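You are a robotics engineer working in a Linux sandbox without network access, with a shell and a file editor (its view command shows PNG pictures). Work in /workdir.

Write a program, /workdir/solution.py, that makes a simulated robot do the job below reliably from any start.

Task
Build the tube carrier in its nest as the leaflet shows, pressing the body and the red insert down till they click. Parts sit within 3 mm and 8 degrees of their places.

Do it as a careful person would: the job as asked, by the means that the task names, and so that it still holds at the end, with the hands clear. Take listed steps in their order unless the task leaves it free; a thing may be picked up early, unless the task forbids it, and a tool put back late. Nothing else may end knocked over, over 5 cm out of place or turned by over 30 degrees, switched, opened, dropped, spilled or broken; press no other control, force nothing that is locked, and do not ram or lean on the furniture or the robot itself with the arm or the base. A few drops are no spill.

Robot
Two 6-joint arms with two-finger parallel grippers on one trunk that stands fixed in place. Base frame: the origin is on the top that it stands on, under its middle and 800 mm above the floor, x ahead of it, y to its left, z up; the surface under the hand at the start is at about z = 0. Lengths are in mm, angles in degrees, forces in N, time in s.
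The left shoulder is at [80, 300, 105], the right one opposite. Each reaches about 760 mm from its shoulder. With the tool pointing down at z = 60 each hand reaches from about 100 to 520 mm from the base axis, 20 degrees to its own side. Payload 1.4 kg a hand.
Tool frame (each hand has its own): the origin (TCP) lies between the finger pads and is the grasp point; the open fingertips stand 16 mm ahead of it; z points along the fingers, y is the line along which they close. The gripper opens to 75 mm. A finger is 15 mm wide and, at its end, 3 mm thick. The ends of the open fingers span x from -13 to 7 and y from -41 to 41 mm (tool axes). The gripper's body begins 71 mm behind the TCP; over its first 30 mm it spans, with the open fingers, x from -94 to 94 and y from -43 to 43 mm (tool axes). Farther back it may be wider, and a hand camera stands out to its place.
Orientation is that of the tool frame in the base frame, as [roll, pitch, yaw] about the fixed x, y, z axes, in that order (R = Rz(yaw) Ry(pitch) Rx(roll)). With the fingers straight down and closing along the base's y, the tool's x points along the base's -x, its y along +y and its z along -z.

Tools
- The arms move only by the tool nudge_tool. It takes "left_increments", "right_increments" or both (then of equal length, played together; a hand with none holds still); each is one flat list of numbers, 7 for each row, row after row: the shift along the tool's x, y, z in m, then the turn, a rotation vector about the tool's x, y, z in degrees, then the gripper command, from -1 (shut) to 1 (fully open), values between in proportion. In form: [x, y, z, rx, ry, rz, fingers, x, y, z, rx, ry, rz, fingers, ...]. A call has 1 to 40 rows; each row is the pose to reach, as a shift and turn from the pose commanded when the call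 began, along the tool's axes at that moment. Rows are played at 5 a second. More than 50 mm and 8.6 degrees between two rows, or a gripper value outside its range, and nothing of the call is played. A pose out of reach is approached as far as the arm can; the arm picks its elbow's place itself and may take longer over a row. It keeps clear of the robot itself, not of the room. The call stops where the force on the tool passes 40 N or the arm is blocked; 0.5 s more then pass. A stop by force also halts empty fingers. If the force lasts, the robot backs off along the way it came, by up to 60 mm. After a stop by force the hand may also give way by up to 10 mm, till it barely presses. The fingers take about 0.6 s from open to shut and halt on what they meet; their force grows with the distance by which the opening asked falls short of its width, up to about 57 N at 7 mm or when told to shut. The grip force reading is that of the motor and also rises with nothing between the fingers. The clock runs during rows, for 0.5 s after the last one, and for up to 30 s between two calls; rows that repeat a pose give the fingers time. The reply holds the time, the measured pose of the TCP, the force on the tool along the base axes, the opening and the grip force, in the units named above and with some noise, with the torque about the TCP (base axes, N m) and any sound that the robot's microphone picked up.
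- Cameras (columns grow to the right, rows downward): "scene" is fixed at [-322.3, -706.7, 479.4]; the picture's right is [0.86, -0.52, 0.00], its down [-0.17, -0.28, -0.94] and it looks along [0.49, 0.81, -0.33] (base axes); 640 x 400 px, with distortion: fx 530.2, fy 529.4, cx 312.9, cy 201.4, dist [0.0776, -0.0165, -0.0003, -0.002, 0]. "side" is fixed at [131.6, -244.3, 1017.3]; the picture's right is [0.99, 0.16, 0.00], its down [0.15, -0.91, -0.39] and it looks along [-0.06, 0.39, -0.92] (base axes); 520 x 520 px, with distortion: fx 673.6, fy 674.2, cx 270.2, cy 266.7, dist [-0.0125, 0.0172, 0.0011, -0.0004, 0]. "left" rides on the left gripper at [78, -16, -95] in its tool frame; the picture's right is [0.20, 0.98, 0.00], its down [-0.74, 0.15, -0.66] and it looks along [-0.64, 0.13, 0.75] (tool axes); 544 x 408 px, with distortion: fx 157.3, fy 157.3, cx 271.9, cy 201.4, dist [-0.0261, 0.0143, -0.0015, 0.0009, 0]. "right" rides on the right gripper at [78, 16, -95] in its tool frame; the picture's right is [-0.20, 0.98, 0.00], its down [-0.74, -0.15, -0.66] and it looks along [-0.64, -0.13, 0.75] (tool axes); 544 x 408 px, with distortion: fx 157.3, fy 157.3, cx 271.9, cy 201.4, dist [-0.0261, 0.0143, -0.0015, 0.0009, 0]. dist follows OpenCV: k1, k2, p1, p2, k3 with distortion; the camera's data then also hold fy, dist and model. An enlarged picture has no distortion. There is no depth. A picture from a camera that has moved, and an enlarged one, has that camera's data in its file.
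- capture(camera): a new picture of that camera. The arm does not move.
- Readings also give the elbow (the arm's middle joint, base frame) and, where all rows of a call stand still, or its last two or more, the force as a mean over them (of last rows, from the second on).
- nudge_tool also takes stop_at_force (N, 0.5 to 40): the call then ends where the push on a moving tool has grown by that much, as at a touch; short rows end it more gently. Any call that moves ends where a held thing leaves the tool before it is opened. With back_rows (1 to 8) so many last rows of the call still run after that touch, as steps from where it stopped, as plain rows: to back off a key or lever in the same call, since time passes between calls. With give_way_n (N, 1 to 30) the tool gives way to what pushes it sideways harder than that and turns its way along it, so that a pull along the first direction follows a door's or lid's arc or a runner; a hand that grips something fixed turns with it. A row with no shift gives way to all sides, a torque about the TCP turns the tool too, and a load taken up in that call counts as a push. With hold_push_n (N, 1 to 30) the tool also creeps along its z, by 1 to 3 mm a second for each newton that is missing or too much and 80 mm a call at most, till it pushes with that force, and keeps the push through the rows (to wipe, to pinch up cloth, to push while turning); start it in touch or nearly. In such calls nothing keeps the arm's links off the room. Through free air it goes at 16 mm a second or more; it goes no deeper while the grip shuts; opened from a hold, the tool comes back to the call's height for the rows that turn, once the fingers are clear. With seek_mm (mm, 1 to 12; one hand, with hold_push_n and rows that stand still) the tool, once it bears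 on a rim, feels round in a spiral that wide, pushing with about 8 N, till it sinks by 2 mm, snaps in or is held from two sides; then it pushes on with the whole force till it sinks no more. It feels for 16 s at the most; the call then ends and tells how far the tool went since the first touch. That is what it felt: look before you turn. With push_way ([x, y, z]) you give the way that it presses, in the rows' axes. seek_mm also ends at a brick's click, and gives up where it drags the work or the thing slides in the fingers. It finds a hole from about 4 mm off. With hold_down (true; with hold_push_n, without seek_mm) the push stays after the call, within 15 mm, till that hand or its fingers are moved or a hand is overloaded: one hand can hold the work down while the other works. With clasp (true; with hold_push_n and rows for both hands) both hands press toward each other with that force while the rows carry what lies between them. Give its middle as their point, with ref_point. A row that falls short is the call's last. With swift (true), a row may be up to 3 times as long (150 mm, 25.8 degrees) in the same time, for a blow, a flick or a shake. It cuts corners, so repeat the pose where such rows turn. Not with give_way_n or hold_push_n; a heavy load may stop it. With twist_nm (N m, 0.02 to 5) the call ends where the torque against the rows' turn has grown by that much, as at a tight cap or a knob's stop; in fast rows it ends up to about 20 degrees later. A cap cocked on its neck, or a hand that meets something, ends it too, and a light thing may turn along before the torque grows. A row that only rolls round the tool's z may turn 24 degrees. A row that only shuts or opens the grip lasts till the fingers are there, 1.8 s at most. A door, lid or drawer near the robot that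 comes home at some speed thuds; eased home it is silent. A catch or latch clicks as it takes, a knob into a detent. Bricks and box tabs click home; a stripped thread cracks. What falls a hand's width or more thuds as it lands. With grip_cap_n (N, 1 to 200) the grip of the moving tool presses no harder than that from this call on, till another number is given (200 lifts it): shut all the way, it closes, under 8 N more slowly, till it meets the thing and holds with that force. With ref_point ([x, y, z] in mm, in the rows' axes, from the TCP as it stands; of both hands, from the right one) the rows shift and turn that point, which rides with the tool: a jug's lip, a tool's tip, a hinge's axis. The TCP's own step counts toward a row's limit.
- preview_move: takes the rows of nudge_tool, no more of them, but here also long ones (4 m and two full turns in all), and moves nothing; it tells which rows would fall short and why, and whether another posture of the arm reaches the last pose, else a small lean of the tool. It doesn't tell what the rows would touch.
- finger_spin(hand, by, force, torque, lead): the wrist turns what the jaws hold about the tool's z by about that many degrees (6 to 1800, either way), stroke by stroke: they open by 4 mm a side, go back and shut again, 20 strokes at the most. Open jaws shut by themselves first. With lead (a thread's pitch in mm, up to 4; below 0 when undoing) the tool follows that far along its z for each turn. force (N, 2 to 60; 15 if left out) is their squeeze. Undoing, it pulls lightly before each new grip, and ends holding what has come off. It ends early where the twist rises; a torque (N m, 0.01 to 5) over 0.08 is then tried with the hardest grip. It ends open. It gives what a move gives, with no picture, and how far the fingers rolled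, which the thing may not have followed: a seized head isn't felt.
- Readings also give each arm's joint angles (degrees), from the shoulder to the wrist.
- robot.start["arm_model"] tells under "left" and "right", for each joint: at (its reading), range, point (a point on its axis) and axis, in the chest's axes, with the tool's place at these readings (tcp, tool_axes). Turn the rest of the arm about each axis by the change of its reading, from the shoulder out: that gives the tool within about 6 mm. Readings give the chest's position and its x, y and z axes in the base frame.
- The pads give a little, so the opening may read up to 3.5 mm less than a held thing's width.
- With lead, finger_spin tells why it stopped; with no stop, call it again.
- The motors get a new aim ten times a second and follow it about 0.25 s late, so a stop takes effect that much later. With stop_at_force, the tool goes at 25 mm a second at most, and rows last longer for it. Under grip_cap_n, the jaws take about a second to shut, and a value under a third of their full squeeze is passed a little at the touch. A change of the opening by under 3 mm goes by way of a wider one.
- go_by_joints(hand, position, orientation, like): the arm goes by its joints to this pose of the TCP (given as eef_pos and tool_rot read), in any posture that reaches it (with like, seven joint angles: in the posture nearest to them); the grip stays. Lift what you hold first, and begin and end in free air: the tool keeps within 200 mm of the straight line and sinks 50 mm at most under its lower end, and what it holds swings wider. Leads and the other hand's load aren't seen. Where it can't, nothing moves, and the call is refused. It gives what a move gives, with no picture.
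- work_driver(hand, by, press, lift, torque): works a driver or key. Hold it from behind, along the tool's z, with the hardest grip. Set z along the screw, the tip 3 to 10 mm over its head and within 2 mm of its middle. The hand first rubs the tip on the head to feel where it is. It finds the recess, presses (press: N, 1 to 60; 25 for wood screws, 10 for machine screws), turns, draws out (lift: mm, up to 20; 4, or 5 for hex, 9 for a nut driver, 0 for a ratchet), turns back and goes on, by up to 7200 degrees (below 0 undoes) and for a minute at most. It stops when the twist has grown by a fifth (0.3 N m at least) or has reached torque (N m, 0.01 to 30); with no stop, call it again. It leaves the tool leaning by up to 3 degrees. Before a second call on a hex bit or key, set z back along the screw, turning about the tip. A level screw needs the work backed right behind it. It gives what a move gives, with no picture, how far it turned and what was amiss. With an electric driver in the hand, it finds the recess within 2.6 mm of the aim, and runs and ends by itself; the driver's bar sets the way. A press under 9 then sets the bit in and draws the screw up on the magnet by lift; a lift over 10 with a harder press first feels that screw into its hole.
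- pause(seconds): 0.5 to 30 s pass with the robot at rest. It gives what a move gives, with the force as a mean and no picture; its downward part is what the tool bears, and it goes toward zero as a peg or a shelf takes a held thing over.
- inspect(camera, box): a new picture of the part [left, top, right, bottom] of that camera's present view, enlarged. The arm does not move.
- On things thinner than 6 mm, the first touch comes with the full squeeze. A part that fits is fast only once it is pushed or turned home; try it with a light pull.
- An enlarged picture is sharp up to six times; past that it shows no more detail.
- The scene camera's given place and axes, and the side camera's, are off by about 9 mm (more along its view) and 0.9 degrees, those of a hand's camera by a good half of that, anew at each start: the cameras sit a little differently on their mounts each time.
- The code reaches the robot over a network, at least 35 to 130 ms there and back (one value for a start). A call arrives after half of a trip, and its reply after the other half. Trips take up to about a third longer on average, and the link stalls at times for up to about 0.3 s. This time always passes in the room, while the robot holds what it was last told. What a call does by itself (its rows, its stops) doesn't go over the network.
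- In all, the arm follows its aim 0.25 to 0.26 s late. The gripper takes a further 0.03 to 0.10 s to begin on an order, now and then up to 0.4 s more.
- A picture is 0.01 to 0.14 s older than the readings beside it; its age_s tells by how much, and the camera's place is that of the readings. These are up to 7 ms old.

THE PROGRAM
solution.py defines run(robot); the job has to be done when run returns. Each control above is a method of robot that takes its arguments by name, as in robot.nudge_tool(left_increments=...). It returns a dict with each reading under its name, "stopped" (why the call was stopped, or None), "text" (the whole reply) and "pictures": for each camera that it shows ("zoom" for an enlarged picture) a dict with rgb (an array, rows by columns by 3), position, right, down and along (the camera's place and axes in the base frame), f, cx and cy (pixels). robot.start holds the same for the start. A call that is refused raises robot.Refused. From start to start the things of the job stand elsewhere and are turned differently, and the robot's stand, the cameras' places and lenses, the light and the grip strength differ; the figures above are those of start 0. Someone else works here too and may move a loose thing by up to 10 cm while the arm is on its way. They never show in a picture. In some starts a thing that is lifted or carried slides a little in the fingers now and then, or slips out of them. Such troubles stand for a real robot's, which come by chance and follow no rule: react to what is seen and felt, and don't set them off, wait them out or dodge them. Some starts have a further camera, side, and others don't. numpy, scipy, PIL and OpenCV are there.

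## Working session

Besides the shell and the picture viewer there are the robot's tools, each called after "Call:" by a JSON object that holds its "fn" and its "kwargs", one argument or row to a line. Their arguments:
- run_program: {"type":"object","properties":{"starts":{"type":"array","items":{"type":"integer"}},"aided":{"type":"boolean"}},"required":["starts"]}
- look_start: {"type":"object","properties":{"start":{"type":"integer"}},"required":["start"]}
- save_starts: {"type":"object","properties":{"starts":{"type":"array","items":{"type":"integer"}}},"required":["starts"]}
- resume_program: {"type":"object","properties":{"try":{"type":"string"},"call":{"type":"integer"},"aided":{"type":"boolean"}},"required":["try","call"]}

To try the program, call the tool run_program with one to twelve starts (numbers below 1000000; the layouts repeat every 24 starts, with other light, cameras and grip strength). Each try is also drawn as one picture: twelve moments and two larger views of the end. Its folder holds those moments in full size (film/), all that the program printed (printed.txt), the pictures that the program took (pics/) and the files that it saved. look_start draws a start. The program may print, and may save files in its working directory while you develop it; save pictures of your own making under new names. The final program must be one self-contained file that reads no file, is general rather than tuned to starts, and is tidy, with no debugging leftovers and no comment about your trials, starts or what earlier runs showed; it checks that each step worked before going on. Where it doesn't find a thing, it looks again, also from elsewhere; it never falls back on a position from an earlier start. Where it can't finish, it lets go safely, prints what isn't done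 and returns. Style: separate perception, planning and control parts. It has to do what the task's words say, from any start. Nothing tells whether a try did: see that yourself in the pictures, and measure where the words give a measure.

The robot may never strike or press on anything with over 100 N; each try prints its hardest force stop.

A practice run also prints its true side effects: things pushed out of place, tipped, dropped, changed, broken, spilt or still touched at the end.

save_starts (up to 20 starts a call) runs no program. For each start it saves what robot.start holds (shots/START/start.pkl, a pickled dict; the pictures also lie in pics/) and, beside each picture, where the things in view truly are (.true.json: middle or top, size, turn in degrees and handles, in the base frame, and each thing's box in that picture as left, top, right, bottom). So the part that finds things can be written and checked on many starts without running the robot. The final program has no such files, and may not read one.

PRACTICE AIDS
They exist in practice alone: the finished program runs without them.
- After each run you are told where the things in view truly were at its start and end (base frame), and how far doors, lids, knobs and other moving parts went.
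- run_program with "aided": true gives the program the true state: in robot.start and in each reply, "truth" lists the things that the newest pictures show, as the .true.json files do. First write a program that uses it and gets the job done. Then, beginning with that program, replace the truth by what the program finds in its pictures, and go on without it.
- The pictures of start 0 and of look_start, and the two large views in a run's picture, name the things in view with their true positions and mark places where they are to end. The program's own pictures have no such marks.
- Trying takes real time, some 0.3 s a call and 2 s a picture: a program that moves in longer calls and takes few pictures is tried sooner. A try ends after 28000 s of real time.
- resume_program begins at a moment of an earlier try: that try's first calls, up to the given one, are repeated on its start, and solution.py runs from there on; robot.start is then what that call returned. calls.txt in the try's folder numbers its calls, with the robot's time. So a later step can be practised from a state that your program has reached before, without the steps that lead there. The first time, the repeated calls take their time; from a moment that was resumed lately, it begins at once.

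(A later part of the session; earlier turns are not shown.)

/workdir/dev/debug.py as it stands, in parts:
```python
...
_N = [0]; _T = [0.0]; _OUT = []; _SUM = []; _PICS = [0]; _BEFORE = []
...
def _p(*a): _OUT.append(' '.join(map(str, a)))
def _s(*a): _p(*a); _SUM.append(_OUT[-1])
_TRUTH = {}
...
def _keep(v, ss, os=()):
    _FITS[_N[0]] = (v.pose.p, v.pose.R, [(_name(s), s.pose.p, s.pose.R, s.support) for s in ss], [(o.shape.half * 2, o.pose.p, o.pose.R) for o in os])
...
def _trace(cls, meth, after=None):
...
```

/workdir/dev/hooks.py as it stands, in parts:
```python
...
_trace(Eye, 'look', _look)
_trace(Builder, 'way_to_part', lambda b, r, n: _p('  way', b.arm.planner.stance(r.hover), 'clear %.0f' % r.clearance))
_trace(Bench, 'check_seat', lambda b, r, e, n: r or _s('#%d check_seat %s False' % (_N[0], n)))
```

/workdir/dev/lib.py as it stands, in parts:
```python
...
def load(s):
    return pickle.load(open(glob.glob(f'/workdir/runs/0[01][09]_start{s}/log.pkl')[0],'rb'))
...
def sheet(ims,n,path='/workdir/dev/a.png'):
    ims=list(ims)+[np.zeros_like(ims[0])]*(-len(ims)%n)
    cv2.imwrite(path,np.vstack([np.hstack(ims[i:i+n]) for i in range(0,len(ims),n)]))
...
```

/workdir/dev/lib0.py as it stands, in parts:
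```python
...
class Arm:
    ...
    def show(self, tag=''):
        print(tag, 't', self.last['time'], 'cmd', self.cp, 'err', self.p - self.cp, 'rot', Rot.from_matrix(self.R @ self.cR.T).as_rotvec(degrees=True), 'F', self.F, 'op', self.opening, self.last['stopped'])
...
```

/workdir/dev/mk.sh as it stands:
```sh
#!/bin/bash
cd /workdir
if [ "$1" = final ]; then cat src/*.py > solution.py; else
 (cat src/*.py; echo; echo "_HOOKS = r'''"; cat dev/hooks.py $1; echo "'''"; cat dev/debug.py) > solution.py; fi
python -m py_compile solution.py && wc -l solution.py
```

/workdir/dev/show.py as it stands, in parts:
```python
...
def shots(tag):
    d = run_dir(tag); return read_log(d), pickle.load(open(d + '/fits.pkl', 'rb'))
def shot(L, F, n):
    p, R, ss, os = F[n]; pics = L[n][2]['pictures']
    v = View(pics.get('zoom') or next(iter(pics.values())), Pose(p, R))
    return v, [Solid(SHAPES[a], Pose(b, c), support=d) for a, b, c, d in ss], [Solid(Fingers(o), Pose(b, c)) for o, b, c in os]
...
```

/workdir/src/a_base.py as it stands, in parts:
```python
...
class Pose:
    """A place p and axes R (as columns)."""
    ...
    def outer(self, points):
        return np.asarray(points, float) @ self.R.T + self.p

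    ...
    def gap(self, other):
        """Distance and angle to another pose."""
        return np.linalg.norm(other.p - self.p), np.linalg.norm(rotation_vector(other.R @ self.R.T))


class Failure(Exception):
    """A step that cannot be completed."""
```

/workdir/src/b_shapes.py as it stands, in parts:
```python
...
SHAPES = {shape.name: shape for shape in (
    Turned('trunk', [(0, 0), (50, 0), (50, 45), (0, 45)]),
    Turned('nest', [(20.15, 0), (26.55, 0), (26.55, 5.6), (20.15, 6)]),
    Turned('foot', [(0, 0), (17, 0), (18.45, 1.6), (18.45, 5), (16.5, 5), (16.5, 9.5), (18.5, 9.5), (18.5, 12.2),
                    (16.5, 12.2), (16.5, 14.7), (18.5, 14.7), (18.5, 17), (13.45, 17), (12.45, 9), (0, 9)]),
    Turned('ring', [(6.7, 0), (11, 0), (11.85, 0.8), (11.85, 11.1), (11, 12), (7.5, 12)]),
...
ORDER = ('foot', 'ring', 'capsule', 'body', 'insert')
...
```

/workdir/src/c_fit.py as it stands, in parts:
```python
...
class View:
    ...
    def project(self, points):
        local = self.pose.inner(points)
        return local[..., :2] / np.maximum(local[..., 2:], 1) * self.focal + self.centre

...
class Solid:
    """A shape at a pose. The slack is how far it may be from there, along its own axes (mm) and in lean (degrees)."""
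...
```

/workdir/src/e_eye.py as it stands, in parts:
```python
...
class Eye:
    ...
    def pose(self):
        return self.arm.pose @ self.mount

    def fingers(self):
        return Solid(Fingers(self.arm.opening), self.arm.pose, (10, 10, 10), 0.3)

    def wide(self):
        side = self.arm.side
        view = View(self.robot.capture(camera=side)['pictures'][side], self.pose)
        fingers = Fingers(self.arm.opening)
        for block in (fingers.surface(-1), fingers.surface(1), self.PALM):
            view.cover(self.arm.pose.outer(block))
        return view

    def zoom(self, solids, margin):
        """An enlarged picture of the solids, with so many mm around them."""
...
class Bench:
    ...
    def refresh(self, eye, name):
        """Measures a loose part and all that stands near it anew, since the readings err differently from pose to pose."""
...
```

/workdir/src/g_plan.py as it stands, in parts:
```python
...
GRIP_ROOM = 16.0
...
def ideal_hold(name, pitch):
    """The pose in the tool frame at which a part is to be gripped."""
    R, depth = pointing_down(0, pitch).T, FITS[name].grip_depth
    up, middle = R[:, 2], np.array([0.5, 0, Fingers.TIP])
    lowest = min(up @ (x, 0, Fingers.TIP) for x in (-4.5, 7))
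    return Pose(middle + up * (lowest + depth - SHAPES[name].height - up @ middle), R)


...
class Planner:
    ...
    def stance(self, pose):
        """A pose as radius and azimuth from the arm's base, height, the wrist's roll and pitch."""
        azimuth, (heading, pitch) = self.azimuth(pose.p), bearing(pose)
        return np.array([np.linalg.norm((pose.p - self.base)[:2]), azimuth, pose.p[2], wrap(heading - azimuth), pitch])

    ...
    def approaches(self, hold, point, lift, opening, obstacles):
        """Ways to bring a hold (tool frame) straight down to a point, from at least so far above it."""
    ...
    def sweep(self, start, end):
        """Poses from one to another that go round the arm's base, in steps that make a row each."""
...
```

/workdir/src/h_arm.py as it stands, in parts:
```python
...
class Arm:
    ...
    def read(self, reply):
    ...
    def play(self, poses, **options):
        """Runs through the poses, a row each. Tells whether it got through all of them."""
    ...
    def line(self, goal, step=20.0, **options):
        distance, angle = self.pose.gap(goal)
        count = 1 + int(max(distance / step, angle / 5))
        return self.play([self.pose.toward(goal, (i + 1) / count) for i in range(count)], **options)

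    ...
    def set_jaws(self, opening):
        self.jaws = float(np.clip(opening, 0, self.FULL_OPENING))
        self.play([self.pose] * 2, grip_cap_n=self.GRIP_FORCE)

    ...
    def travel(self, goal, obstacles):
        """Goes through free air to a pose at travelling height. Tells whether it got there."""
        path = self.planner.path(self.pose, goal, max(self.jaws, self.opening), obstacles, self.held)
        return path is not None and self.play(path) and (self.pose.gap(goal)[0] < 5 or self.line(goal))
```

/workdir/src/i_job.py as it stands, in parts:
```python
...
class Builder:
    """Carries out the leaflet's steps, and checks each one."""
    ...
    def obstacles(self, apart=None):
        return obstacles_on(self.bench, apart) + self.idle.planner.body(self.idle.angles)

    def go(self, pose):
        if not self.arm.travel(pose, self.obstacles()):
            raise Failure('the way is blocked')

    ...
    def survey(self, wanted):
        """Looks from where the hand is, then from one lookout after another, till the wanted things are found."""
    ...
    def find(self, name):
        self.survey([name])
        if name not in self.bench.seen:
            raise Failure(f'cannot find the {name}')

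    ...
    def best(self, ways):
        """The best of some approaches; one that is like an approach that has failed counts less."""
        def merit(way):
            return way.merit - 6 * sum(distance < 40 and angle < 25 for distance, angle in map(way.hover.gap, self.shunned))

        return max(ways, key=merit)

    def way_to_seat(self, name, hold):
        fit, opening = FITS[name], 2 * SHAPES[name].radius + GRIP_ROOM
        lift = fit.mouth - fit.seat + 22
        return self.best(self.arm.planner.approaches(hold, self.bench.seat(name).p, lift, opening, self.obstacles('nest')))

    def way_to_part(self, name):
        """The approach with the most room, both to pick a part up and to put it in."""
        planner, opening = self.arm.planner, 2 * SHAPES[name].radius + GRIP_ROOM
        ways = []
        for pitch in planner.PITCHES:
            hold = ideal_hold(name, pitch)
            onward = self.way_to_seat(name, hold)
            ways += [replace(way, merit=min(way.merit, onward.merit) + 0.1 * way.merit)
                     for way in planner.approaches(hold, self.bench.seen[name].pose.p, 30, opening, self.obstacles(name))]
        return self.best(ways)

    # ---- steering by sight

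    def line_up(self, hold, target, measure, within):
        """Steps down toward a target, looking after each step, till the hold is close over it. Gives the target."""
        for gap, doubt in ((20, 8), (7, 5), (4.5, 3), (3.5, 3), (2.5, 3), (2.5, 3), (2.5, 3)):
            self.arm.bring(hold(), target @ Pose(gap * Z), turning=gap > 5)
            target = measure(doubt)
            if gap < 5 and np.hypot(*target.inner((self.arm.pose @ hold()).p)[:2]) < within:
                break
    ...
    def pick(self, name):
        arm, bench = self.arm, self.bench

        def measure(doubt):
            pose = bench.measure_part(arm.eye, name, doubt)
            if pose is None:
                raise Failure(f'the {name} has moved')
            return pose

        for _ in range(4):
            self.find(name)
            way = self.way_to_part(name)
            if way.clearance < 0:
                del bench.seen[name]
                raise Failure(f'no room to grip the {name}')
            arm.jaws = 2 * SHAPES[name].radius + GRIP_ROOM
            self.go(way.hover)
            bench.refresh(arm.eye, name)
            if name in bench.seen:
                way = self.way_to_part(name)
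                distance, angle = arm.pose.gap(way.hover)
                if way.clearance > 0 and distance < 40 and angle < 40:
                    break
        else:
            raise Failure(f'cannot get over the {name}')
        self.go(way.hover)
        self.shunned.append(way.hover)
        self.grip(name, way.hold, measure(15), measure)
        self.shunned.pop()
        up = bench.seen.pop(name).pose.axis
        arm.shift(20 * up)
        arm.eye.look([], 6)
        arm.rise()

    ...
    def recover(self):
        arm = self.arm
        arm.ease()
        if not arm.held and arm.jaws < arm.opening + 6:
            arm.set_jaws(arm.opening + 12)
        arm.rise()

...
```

View /workdir/dev/a.png

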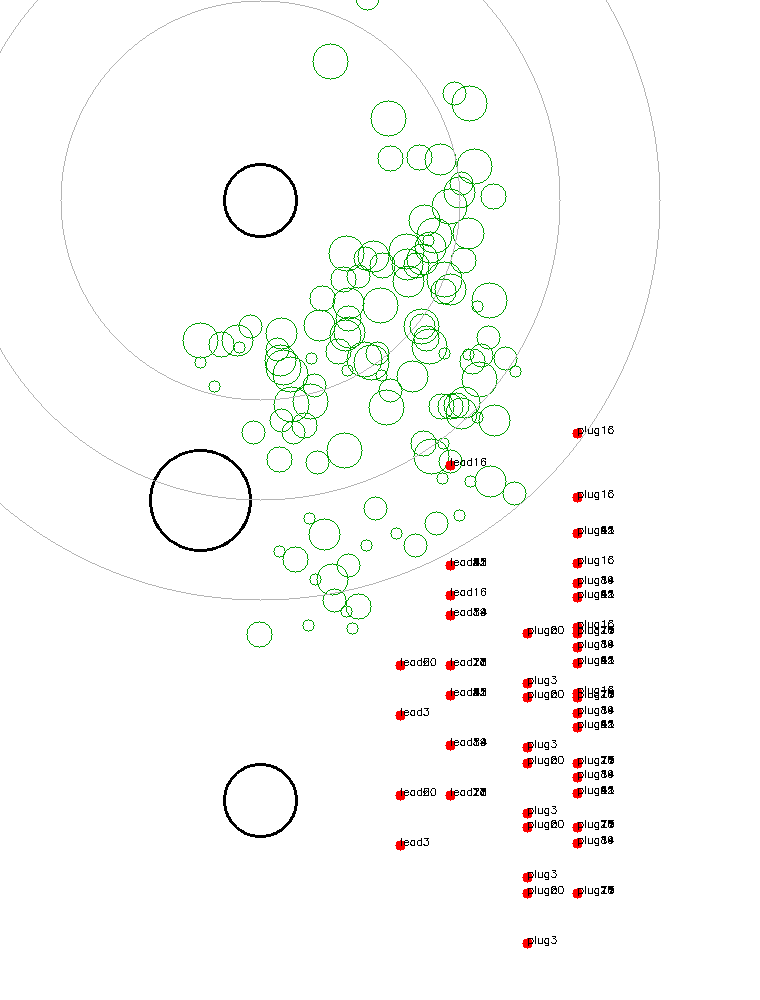

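```bash
cd /workdir && python - <<'E'
s=open('src/i_job.py').read()
old=s[s.index("    def way_to_part(self, name):"):s.index("    # ---- steering by sight")]
new='''    def ways_to_part(self, name):
        """Approaches to a loose part, rated by the room both to pick it up and to put it in."""
        planner, opening = self.arm.planner, 2 * SHAPES[name].radius + GRIP_ROOM
        ways = []
        for pitch in planner.PITCHES:
            hold = ideal_hold(name, pitch)
            onward = self.way_to_seat(name, hold)
            ways += [replace(way, merit=min(way.merit, onward.merit) + 0.1 * way.merit)
                     for way in planner.approaches(hold, self.bench.seen[name].pose.p, 30, opening, self.obstacles(name))]
            if self.best(ways).merit > 12:
                break
        return ways

'''
s=s.replace(old,new)
old=s[s.index("        for _ in range(4):\n            self.find(name)"):s.index("        else:\n            raise Failure(f'cannot get over")]
new='''        for tolerance in (3, 6, 12, 24):
            self.find(name)
            way = self.best(self.ways_to_part(name))
            if way.clearance < 0:
                del bench.seen[name]
                raise Failure(f'no room to grip the {name}')
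            arm.jaws = 2 * SHAPES[name].radius + GRIP_ROOM
            self.go(way.hover)
            bench.refresh(arm.eye, name)
            if name in bench.seen:
                ways = self.ways_to_part(name)
                close = [way for way in ways if way.clearance > 0 and max(arm.pose.gap(way.hover)) < 40]
                if close and (way := self.best(close)).merit > self.best(ways).merit - tolerance:
                    break
'''
s=s.replace(old,new)
open('src/i_job.py','w').write(s)
h=open('dev/hooks.py').read()
h=h.replace("_trace(Builder, 'way_to_part', lambda b, r, n: _p('  way', b.arm.planner.stance(r.hover), 'clear %.0f' % r.clearance))",
"_trace(Builder, 'ways_to_part', lambda b, r, n: r and _p('  way', b.arm.planner.stance(b.best(r).hover), 'clear %.0f merit %.0f' % (b.best(r).clearance, b.best(r).merit)))")
open('dev/hooks.py','w').write(h)
E
cat > dev/e7.py <<'E'
def _exp(robot):
    b = Builder(robot); arm, other = b.arm, b.idle
    b.survey(('nest', *ORDER))
    rng = np.random.default_rng(int(robot.start['left_eef_pos'][0] * 10))
    other.play(other.planner.sweep(other.pose, other.planner.pose((230, 15, 150, 70, 35))))
    for i, name in enumerate(ORDER):
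        try: b.pick(name)
        except Failure: b.recover(); continue
        b.go(arm.planner.pose((230, -50, 120, 0, 0)))
        here = arm.pose
        up = arm.planner.pose((300, -56, 170, 0, 30)); far = arm.planner.pose((400, -62, 215, 0, 88))
        arm.play(arm.planner.sweep(here, up)); arm.line(far)
        v = other.eye.zoom(arm.load(), 30); _keep(v, arm.load()); _s('under', name, _N[0])
        arm.line(up)
        spot = arm.planner.pose((215, (-62, -20, -45, -32, -8)[i], 105, 0, rng.uniform(10, 42)))
        arm.play(arm.planner.sweep(arm.pose, spot))
        lost = arm.load()[0].pose.p * (1, 1, 0)
        arm.held = None; arm.set_jaws(75); robot.pause(seconds=2)
        for roll in (0, 70, -70):
            st = arm.planner.stance(spot); st[2:] = 115, roll, 0
            arm.travel(arm.planner.pose(st), b.obstacles())
            arm.eye.wide(); t = _TRUTH.get(name)
            s = Solid(SHAPES[name], Pose(lost)); _keep(arm.eye.zoom([s], 60), [s], [arm.eye.fingers()])
            s = Solid(SHAPES[name], Pose(np.r_[t['centre'][:2], 0])); _keep(arm.eye.zoom([s], 25), [s], [arm.eye.fingers()])
        _s('drop', name, _N[0], lost, t['centre'], t['tilt'], t['yaw'])
run = _exp
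E
dev/mk.sh dev/e7.py
```

```text
1410 solution.py
```

Call:
{"fn": "run_program", "kwargs": {
  "starts": [14,7],
  "aided": true
}}

```text
start 14: the program ran to its end; ended at 274 s after 239 calls; force stops 0; side effects: none; picture: runs/018_start14/film.png
truly, at the start (base frame, mm): ribbed carrier foot middle [90.0, 126.0, 9.0], turned 58.0 degrees; brass ballast ring middle [117.0, 38.0, 6.0], turned 148.0 degrees; blue chip capsule middle [108.0, -125.0, 6.0], turned -113.0 degrees; numbered carrier body middle [224.0, 280.0, 15.0], turned 42.0 degrees; red funnel insert middle [222.0, 174.0, 14.0], turned 119.0 degrees; red plug middle [377.0, -277.0, 7.0], turned -90.0 degrees; blue plug middle [377.0, -343.0, 7.0], turned -90.0 degrees; red plug middle [377.0, -213.0, 7.0], turned -90.0 degrees; carrier leaflet middle [444.0, 206.0, 133.0], turned -92.0 degrees; green plug middle [377.0, -147.0, 7.0], turned -90.0 degrees; red lead middle [250.0, -245.0, 3.0]; green plug middle [377.0, -83.0, 7.0], turned -90.0 degrees; green lead middle [250.0, -115.0, 3.0]
truly, at the end (base frame, mm): ribbed carrier foot middle [160.0, 80.0, 20.0], turned 158.0 degrees; brass ballast ring middle [338.0, 193.0, 12.0], turned -69.0 degrees; blue chip capsule middle [305.0, 153.0, 6.0], turned 165.0 degrees; numbered carrier body middle [327.0, 115.0, 16.0], turned -76.0 degrees; red funnel insert middle [219.0, 278.0, 14.0], turned 4.0 degrees; red lead middle [250.0, -245.0, 3.0]; red plug middle [377.0, -213.0, 7.0], turned -90.0 degrees; red plug middle [377.0, -277.0, 7.0], turned -90.0 degrees; carrier leaflet middle [444.0, 206.0, 133.0], turned -92.0 degrees; green lead middle [250.0, -115.0, 3.0]; green plug middle [377.0, -147.0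, 7.0], turned -90.0 degrees; blue plug middle [377.0, -343.0, 7.0], turned -90.0 degrees; green plug middle [377.0, -83.0, 7.0], turned -90.0 degrees
under foot 41
drop foot 57 [165.6 104.8   0. ] [160.0, 80.0, 20.0] 20 158.0
under ring 85
drop ring 101 [274.9 221.2   0. ] [338.0, 193.0, 12.0] 90 -69.0
under capsule 138
drop capsule 154 [218.9 140.5   0. ] [294.0, 156.0, 6.0] 90 -49.0
under body 180
drop body 196 [250.  181.3   0. ] [327.0, 115.0, 16.0] 90 -76.0
under insert 223
drop insert 239 [289.1 267.2   0. ] [219.0, 278.0, 14.0] 180 4.0
END calls 239 pics 109 t 274 real 494 cpu 42 mem 190

start 7: the program ran to its end; ended at 320 s after 253 calls; force stops 0; side effects: none; picture: runs/018_start7/film.png
truly, at the start (base frame, mm): ribbed carrier foot middle [180.0, 195.0, 9.0], turned 0.0 degrees; brass ballast ring middle [148.0, -65.0, 6.0], turned 106.0 degrees; blue chip capsule middle [152.0, -128.0, 6.0], turned -4.0 degrees; numbered carrier body middle [212.0, 124.0, 15.0], turned -46.0 degrees; red funnel insert middle [243.0, 209.0, 14.0], turned 153.0 degrees; red plug middle [377.0, -327.0, 7.0], turned -90.0 degrees; red plug middle [377.0, -263.0, 7.0], turned -90.0 degrees; blue plug middle [377.0, -393.0, 7.0], turned -90.0 degrees; green plug middle [377.0, -197.0, 7.0], turned -90.0 degrees; red lead middle [250.0, -295.0, 3.0]; carrier leaflet middle [458.0, 169.0, 133.0], turned -77.0 degrees; green plug middle [377.0, -133.0, 7.0], turned -90.0 degrees; green lead middle [250.0, -165.0, 3.0]
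truly, at the end (base frame, mm): ribbed carrier foot middle [181.0, 115.0, 9.0], turned -173.0 degrees; brass ballast ring middle [265.0, 225.0, 12.0], turned 70.0 degrees; blue chip capsule middle [349.0, 176.0, 6.0], turned 162.0 degrees; numbered carrier body middle [290.0, 144.0, 15.0], turned 7.0 degrees; red funnel insert middle [228.0, 235.0, 12.0], turned 148.0 degrees; red lead middle [250.0, -295.0, 3.0]; green lead middle [250.0, -165.0, 3.0]; red plug middle [377.0, -263.0, 7.0], turned -90.0 degrees; green plug middle [377.0, -197.0, 7.0], turned -90.0 degrees; red plug middle [377.0, -327.0, 7.0], turned -90.0 degrees; green plug middle [377.0, -133.0, 7.0], turned -90.0 degrees; blue plug middle [377.0, -393.0, 7.0], turned -90.0 degrees; carrier leaflet middle [458.0, 169.0, 133.0], turned -77.0 degrees
under foot 44
drop foot 60 [165.3 101.2   0. ] [176.0, 113.0, 9.0] 180 -173.0
under ring 95
drop ring 111 [269.4 221.4   0. ] [265.0, 225.0, 12.0] 90 70.0
under capsule 142
drop capsule 158 [215.8 142.8   0. ] [349.0, 176.0, 6.0] 90 162.0
under body 188
drop body 204 [254.7 177.9   0. ] [290.0, 144.0, 15.0] 0 7.0
#252 !! pick: cannot find the insert
END calls 253 pics 129 t 320 real 573 cpu 67 mem 189
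```

```bash
cd /workdir && python dev/show.py 018_start14 -41 -85 -138 -180 -223 018_start7 -44 -95 -142 -188
```

```text
(no output)
```

View /workdir/dev/a.png

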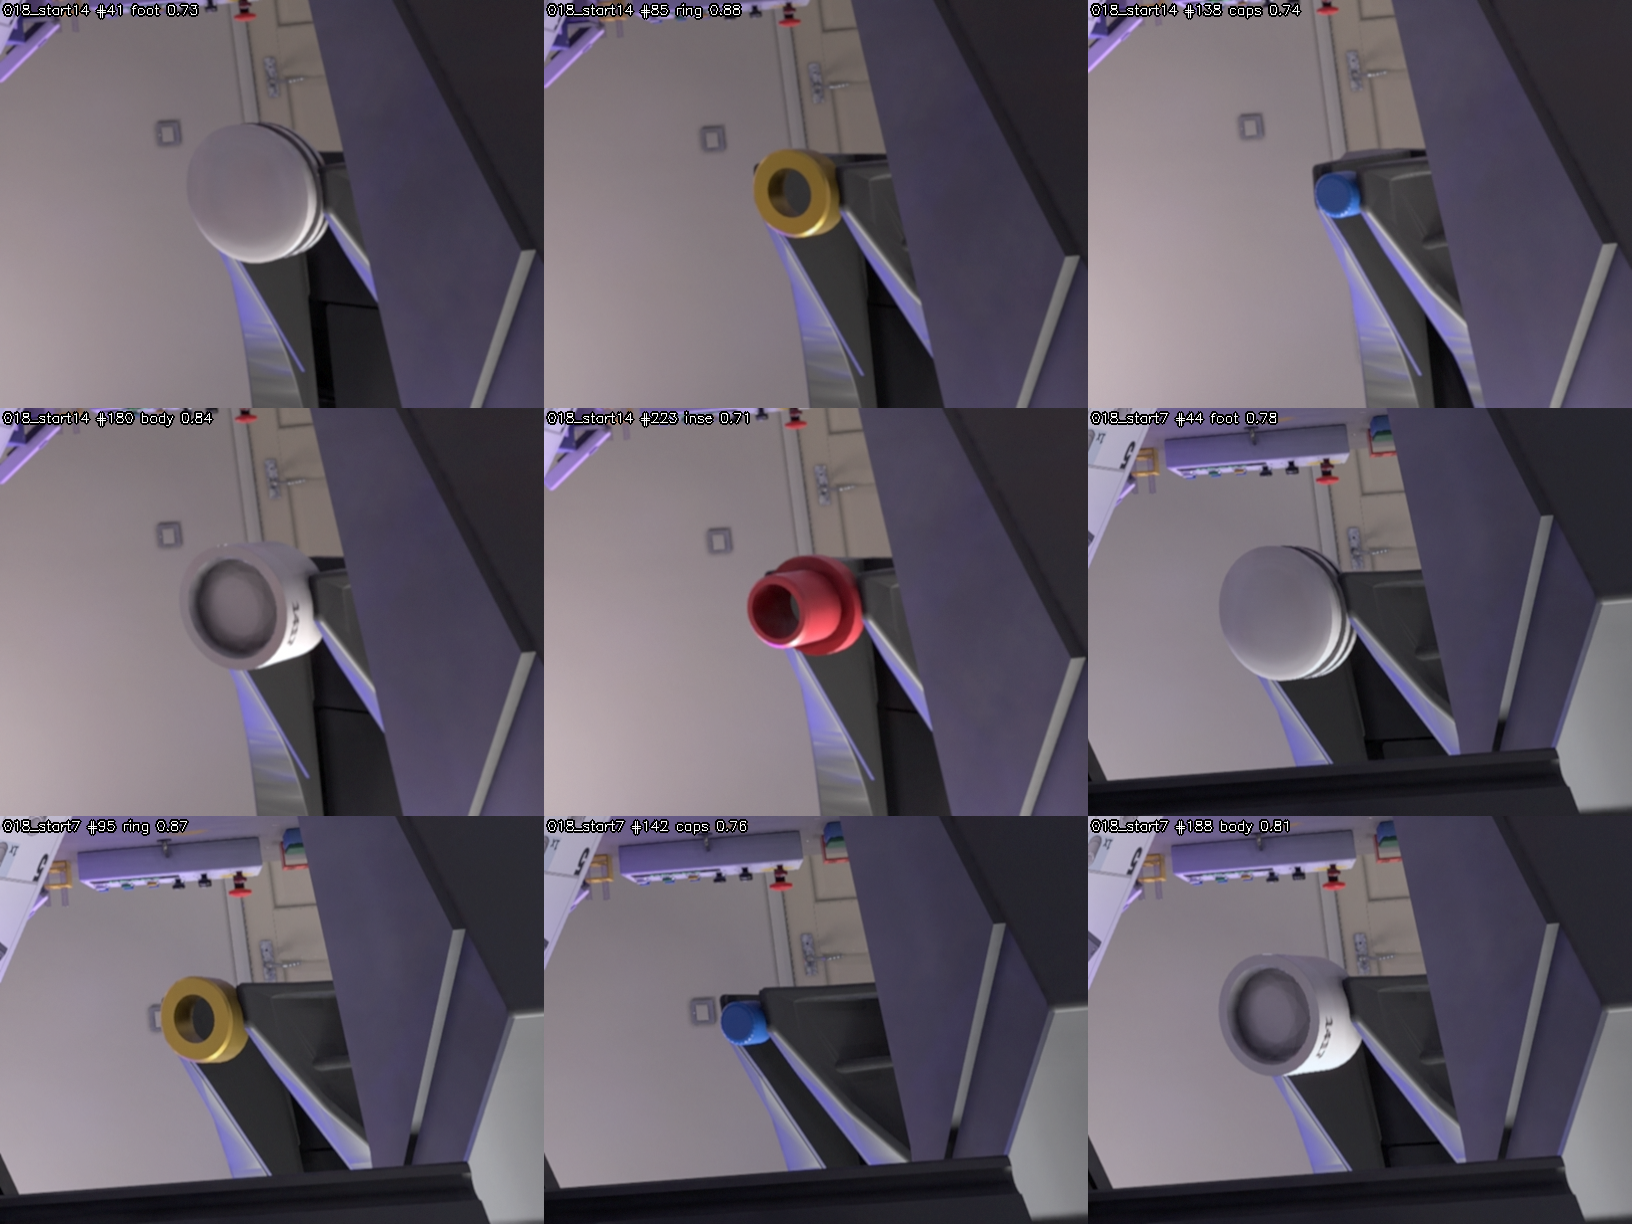

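```bash
cd /workdir && python dev/show.py 018_start14 -49 -93 -146 -188 -231 018_start7 -52 -103 -150 -196
```

```text
(no output)
```

View /workdir/dev/a.png

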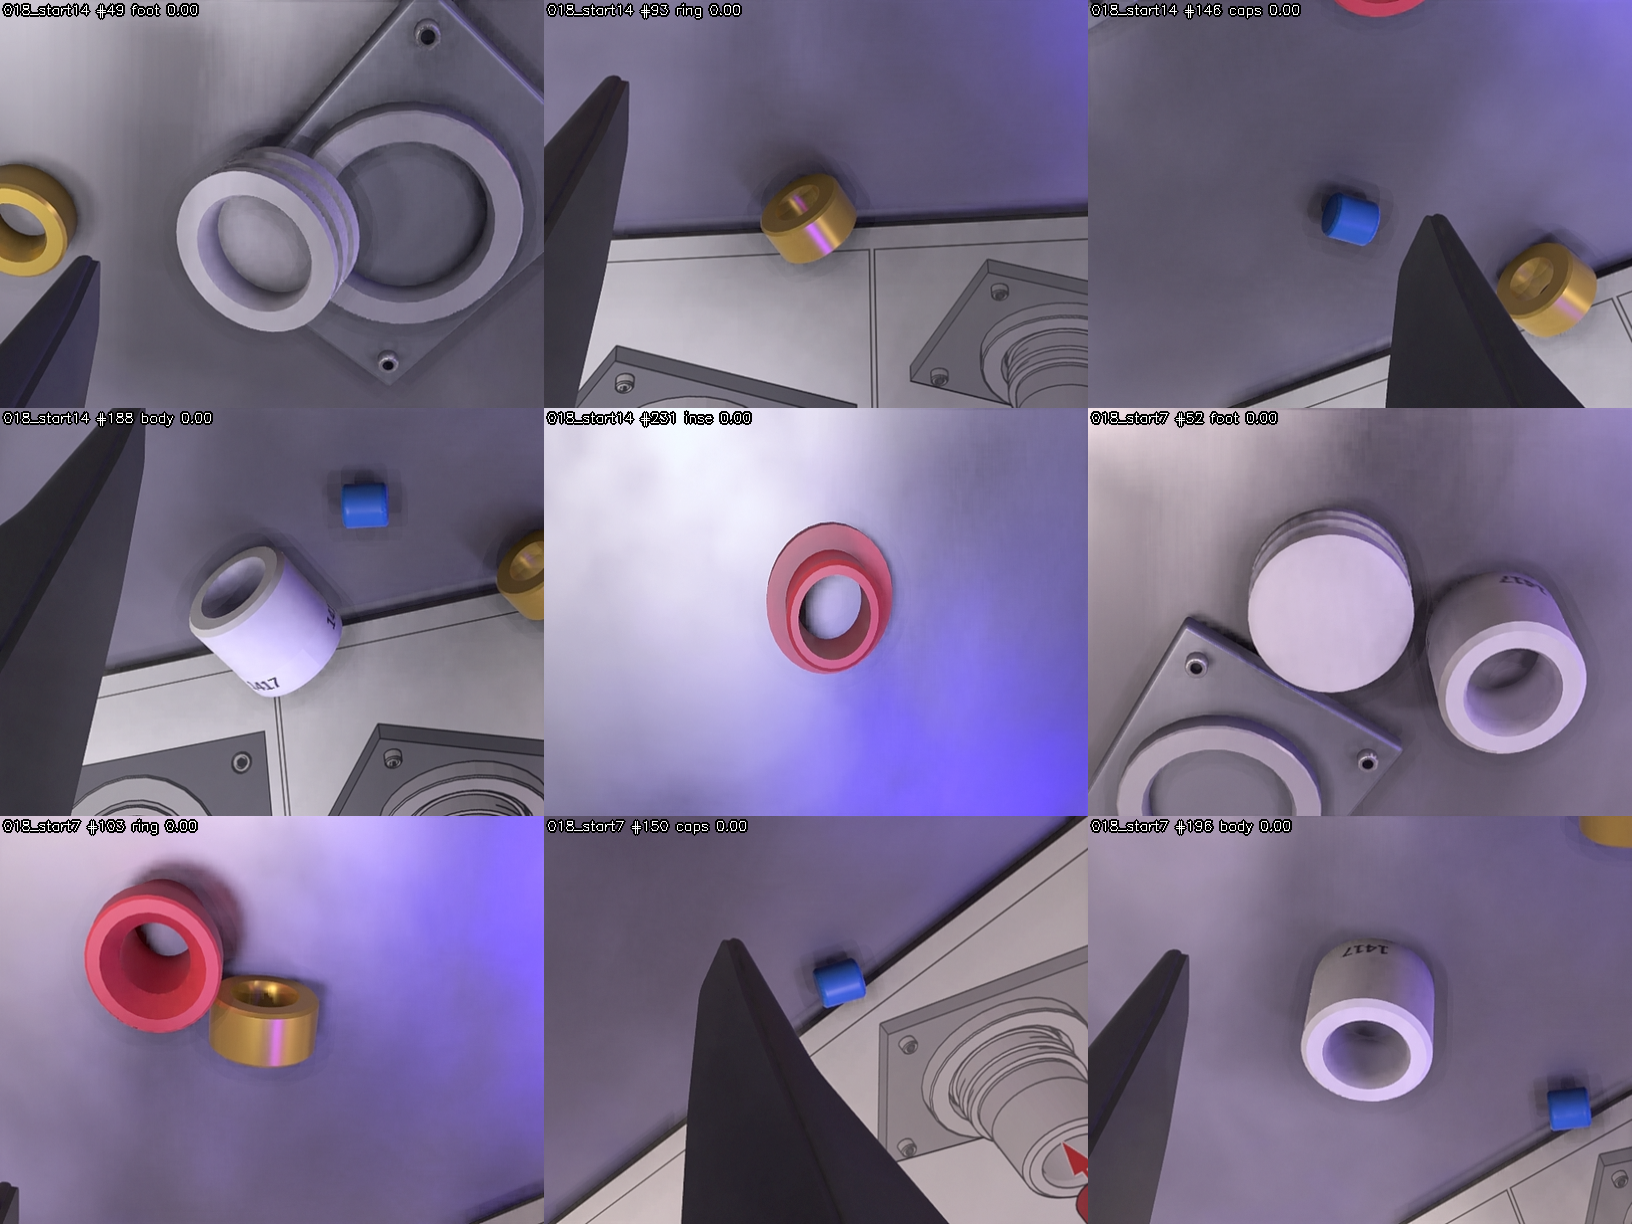

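```bash
cd /workdir && cat > dev/an20.py <<'E'
exec(open('/workdir/dev/show.py').read().split("if __name__")[0])
ims=[]
def crop(v,c,h,k=400):
    M=np.array([[k/2/h,0,k/2-c[0]*k/2/h],[0,k/2/h,k/2-c[1]*k/2/h]])
    im=cv2.warpAffine(v.rgb[:,:,::-1],M,(k,k),flags=cv2.INTER_CUBIC); lo,hi=np.percentile(im,(0.5,99.5))
    return np.clip((im-lo)/(hi-lo)*255,0,255).astype('uint8')
L,F=shots('018_start14')
for n,c,h in ((180,(250,197),85),(138,(250,196),35),(85,(252,192),55),(146,(262,219),45)):
    ims.append(crop(shot(L,F,n)[0],c,h))
v,ss,os=shot(L,F,max(n for n in F if n<130 and F[n][2] and F[n][2][0][0]=='capsule' and len(F[n][2])==1 and n<126)); c=v.project(ss[0].pose.outer(6*Z)); ims.append(crop(v,c,70))
L,F=shots('018_start7')
for n,c,h in ((188,(203,198),85),(142,(200,206),35),(95,(200,204),55)):
    ims.append(crop(shot(L,F,n)[0],c,h))
sheet(ims,4)
E
python dev/an20.py
```

```text
(no output)
```

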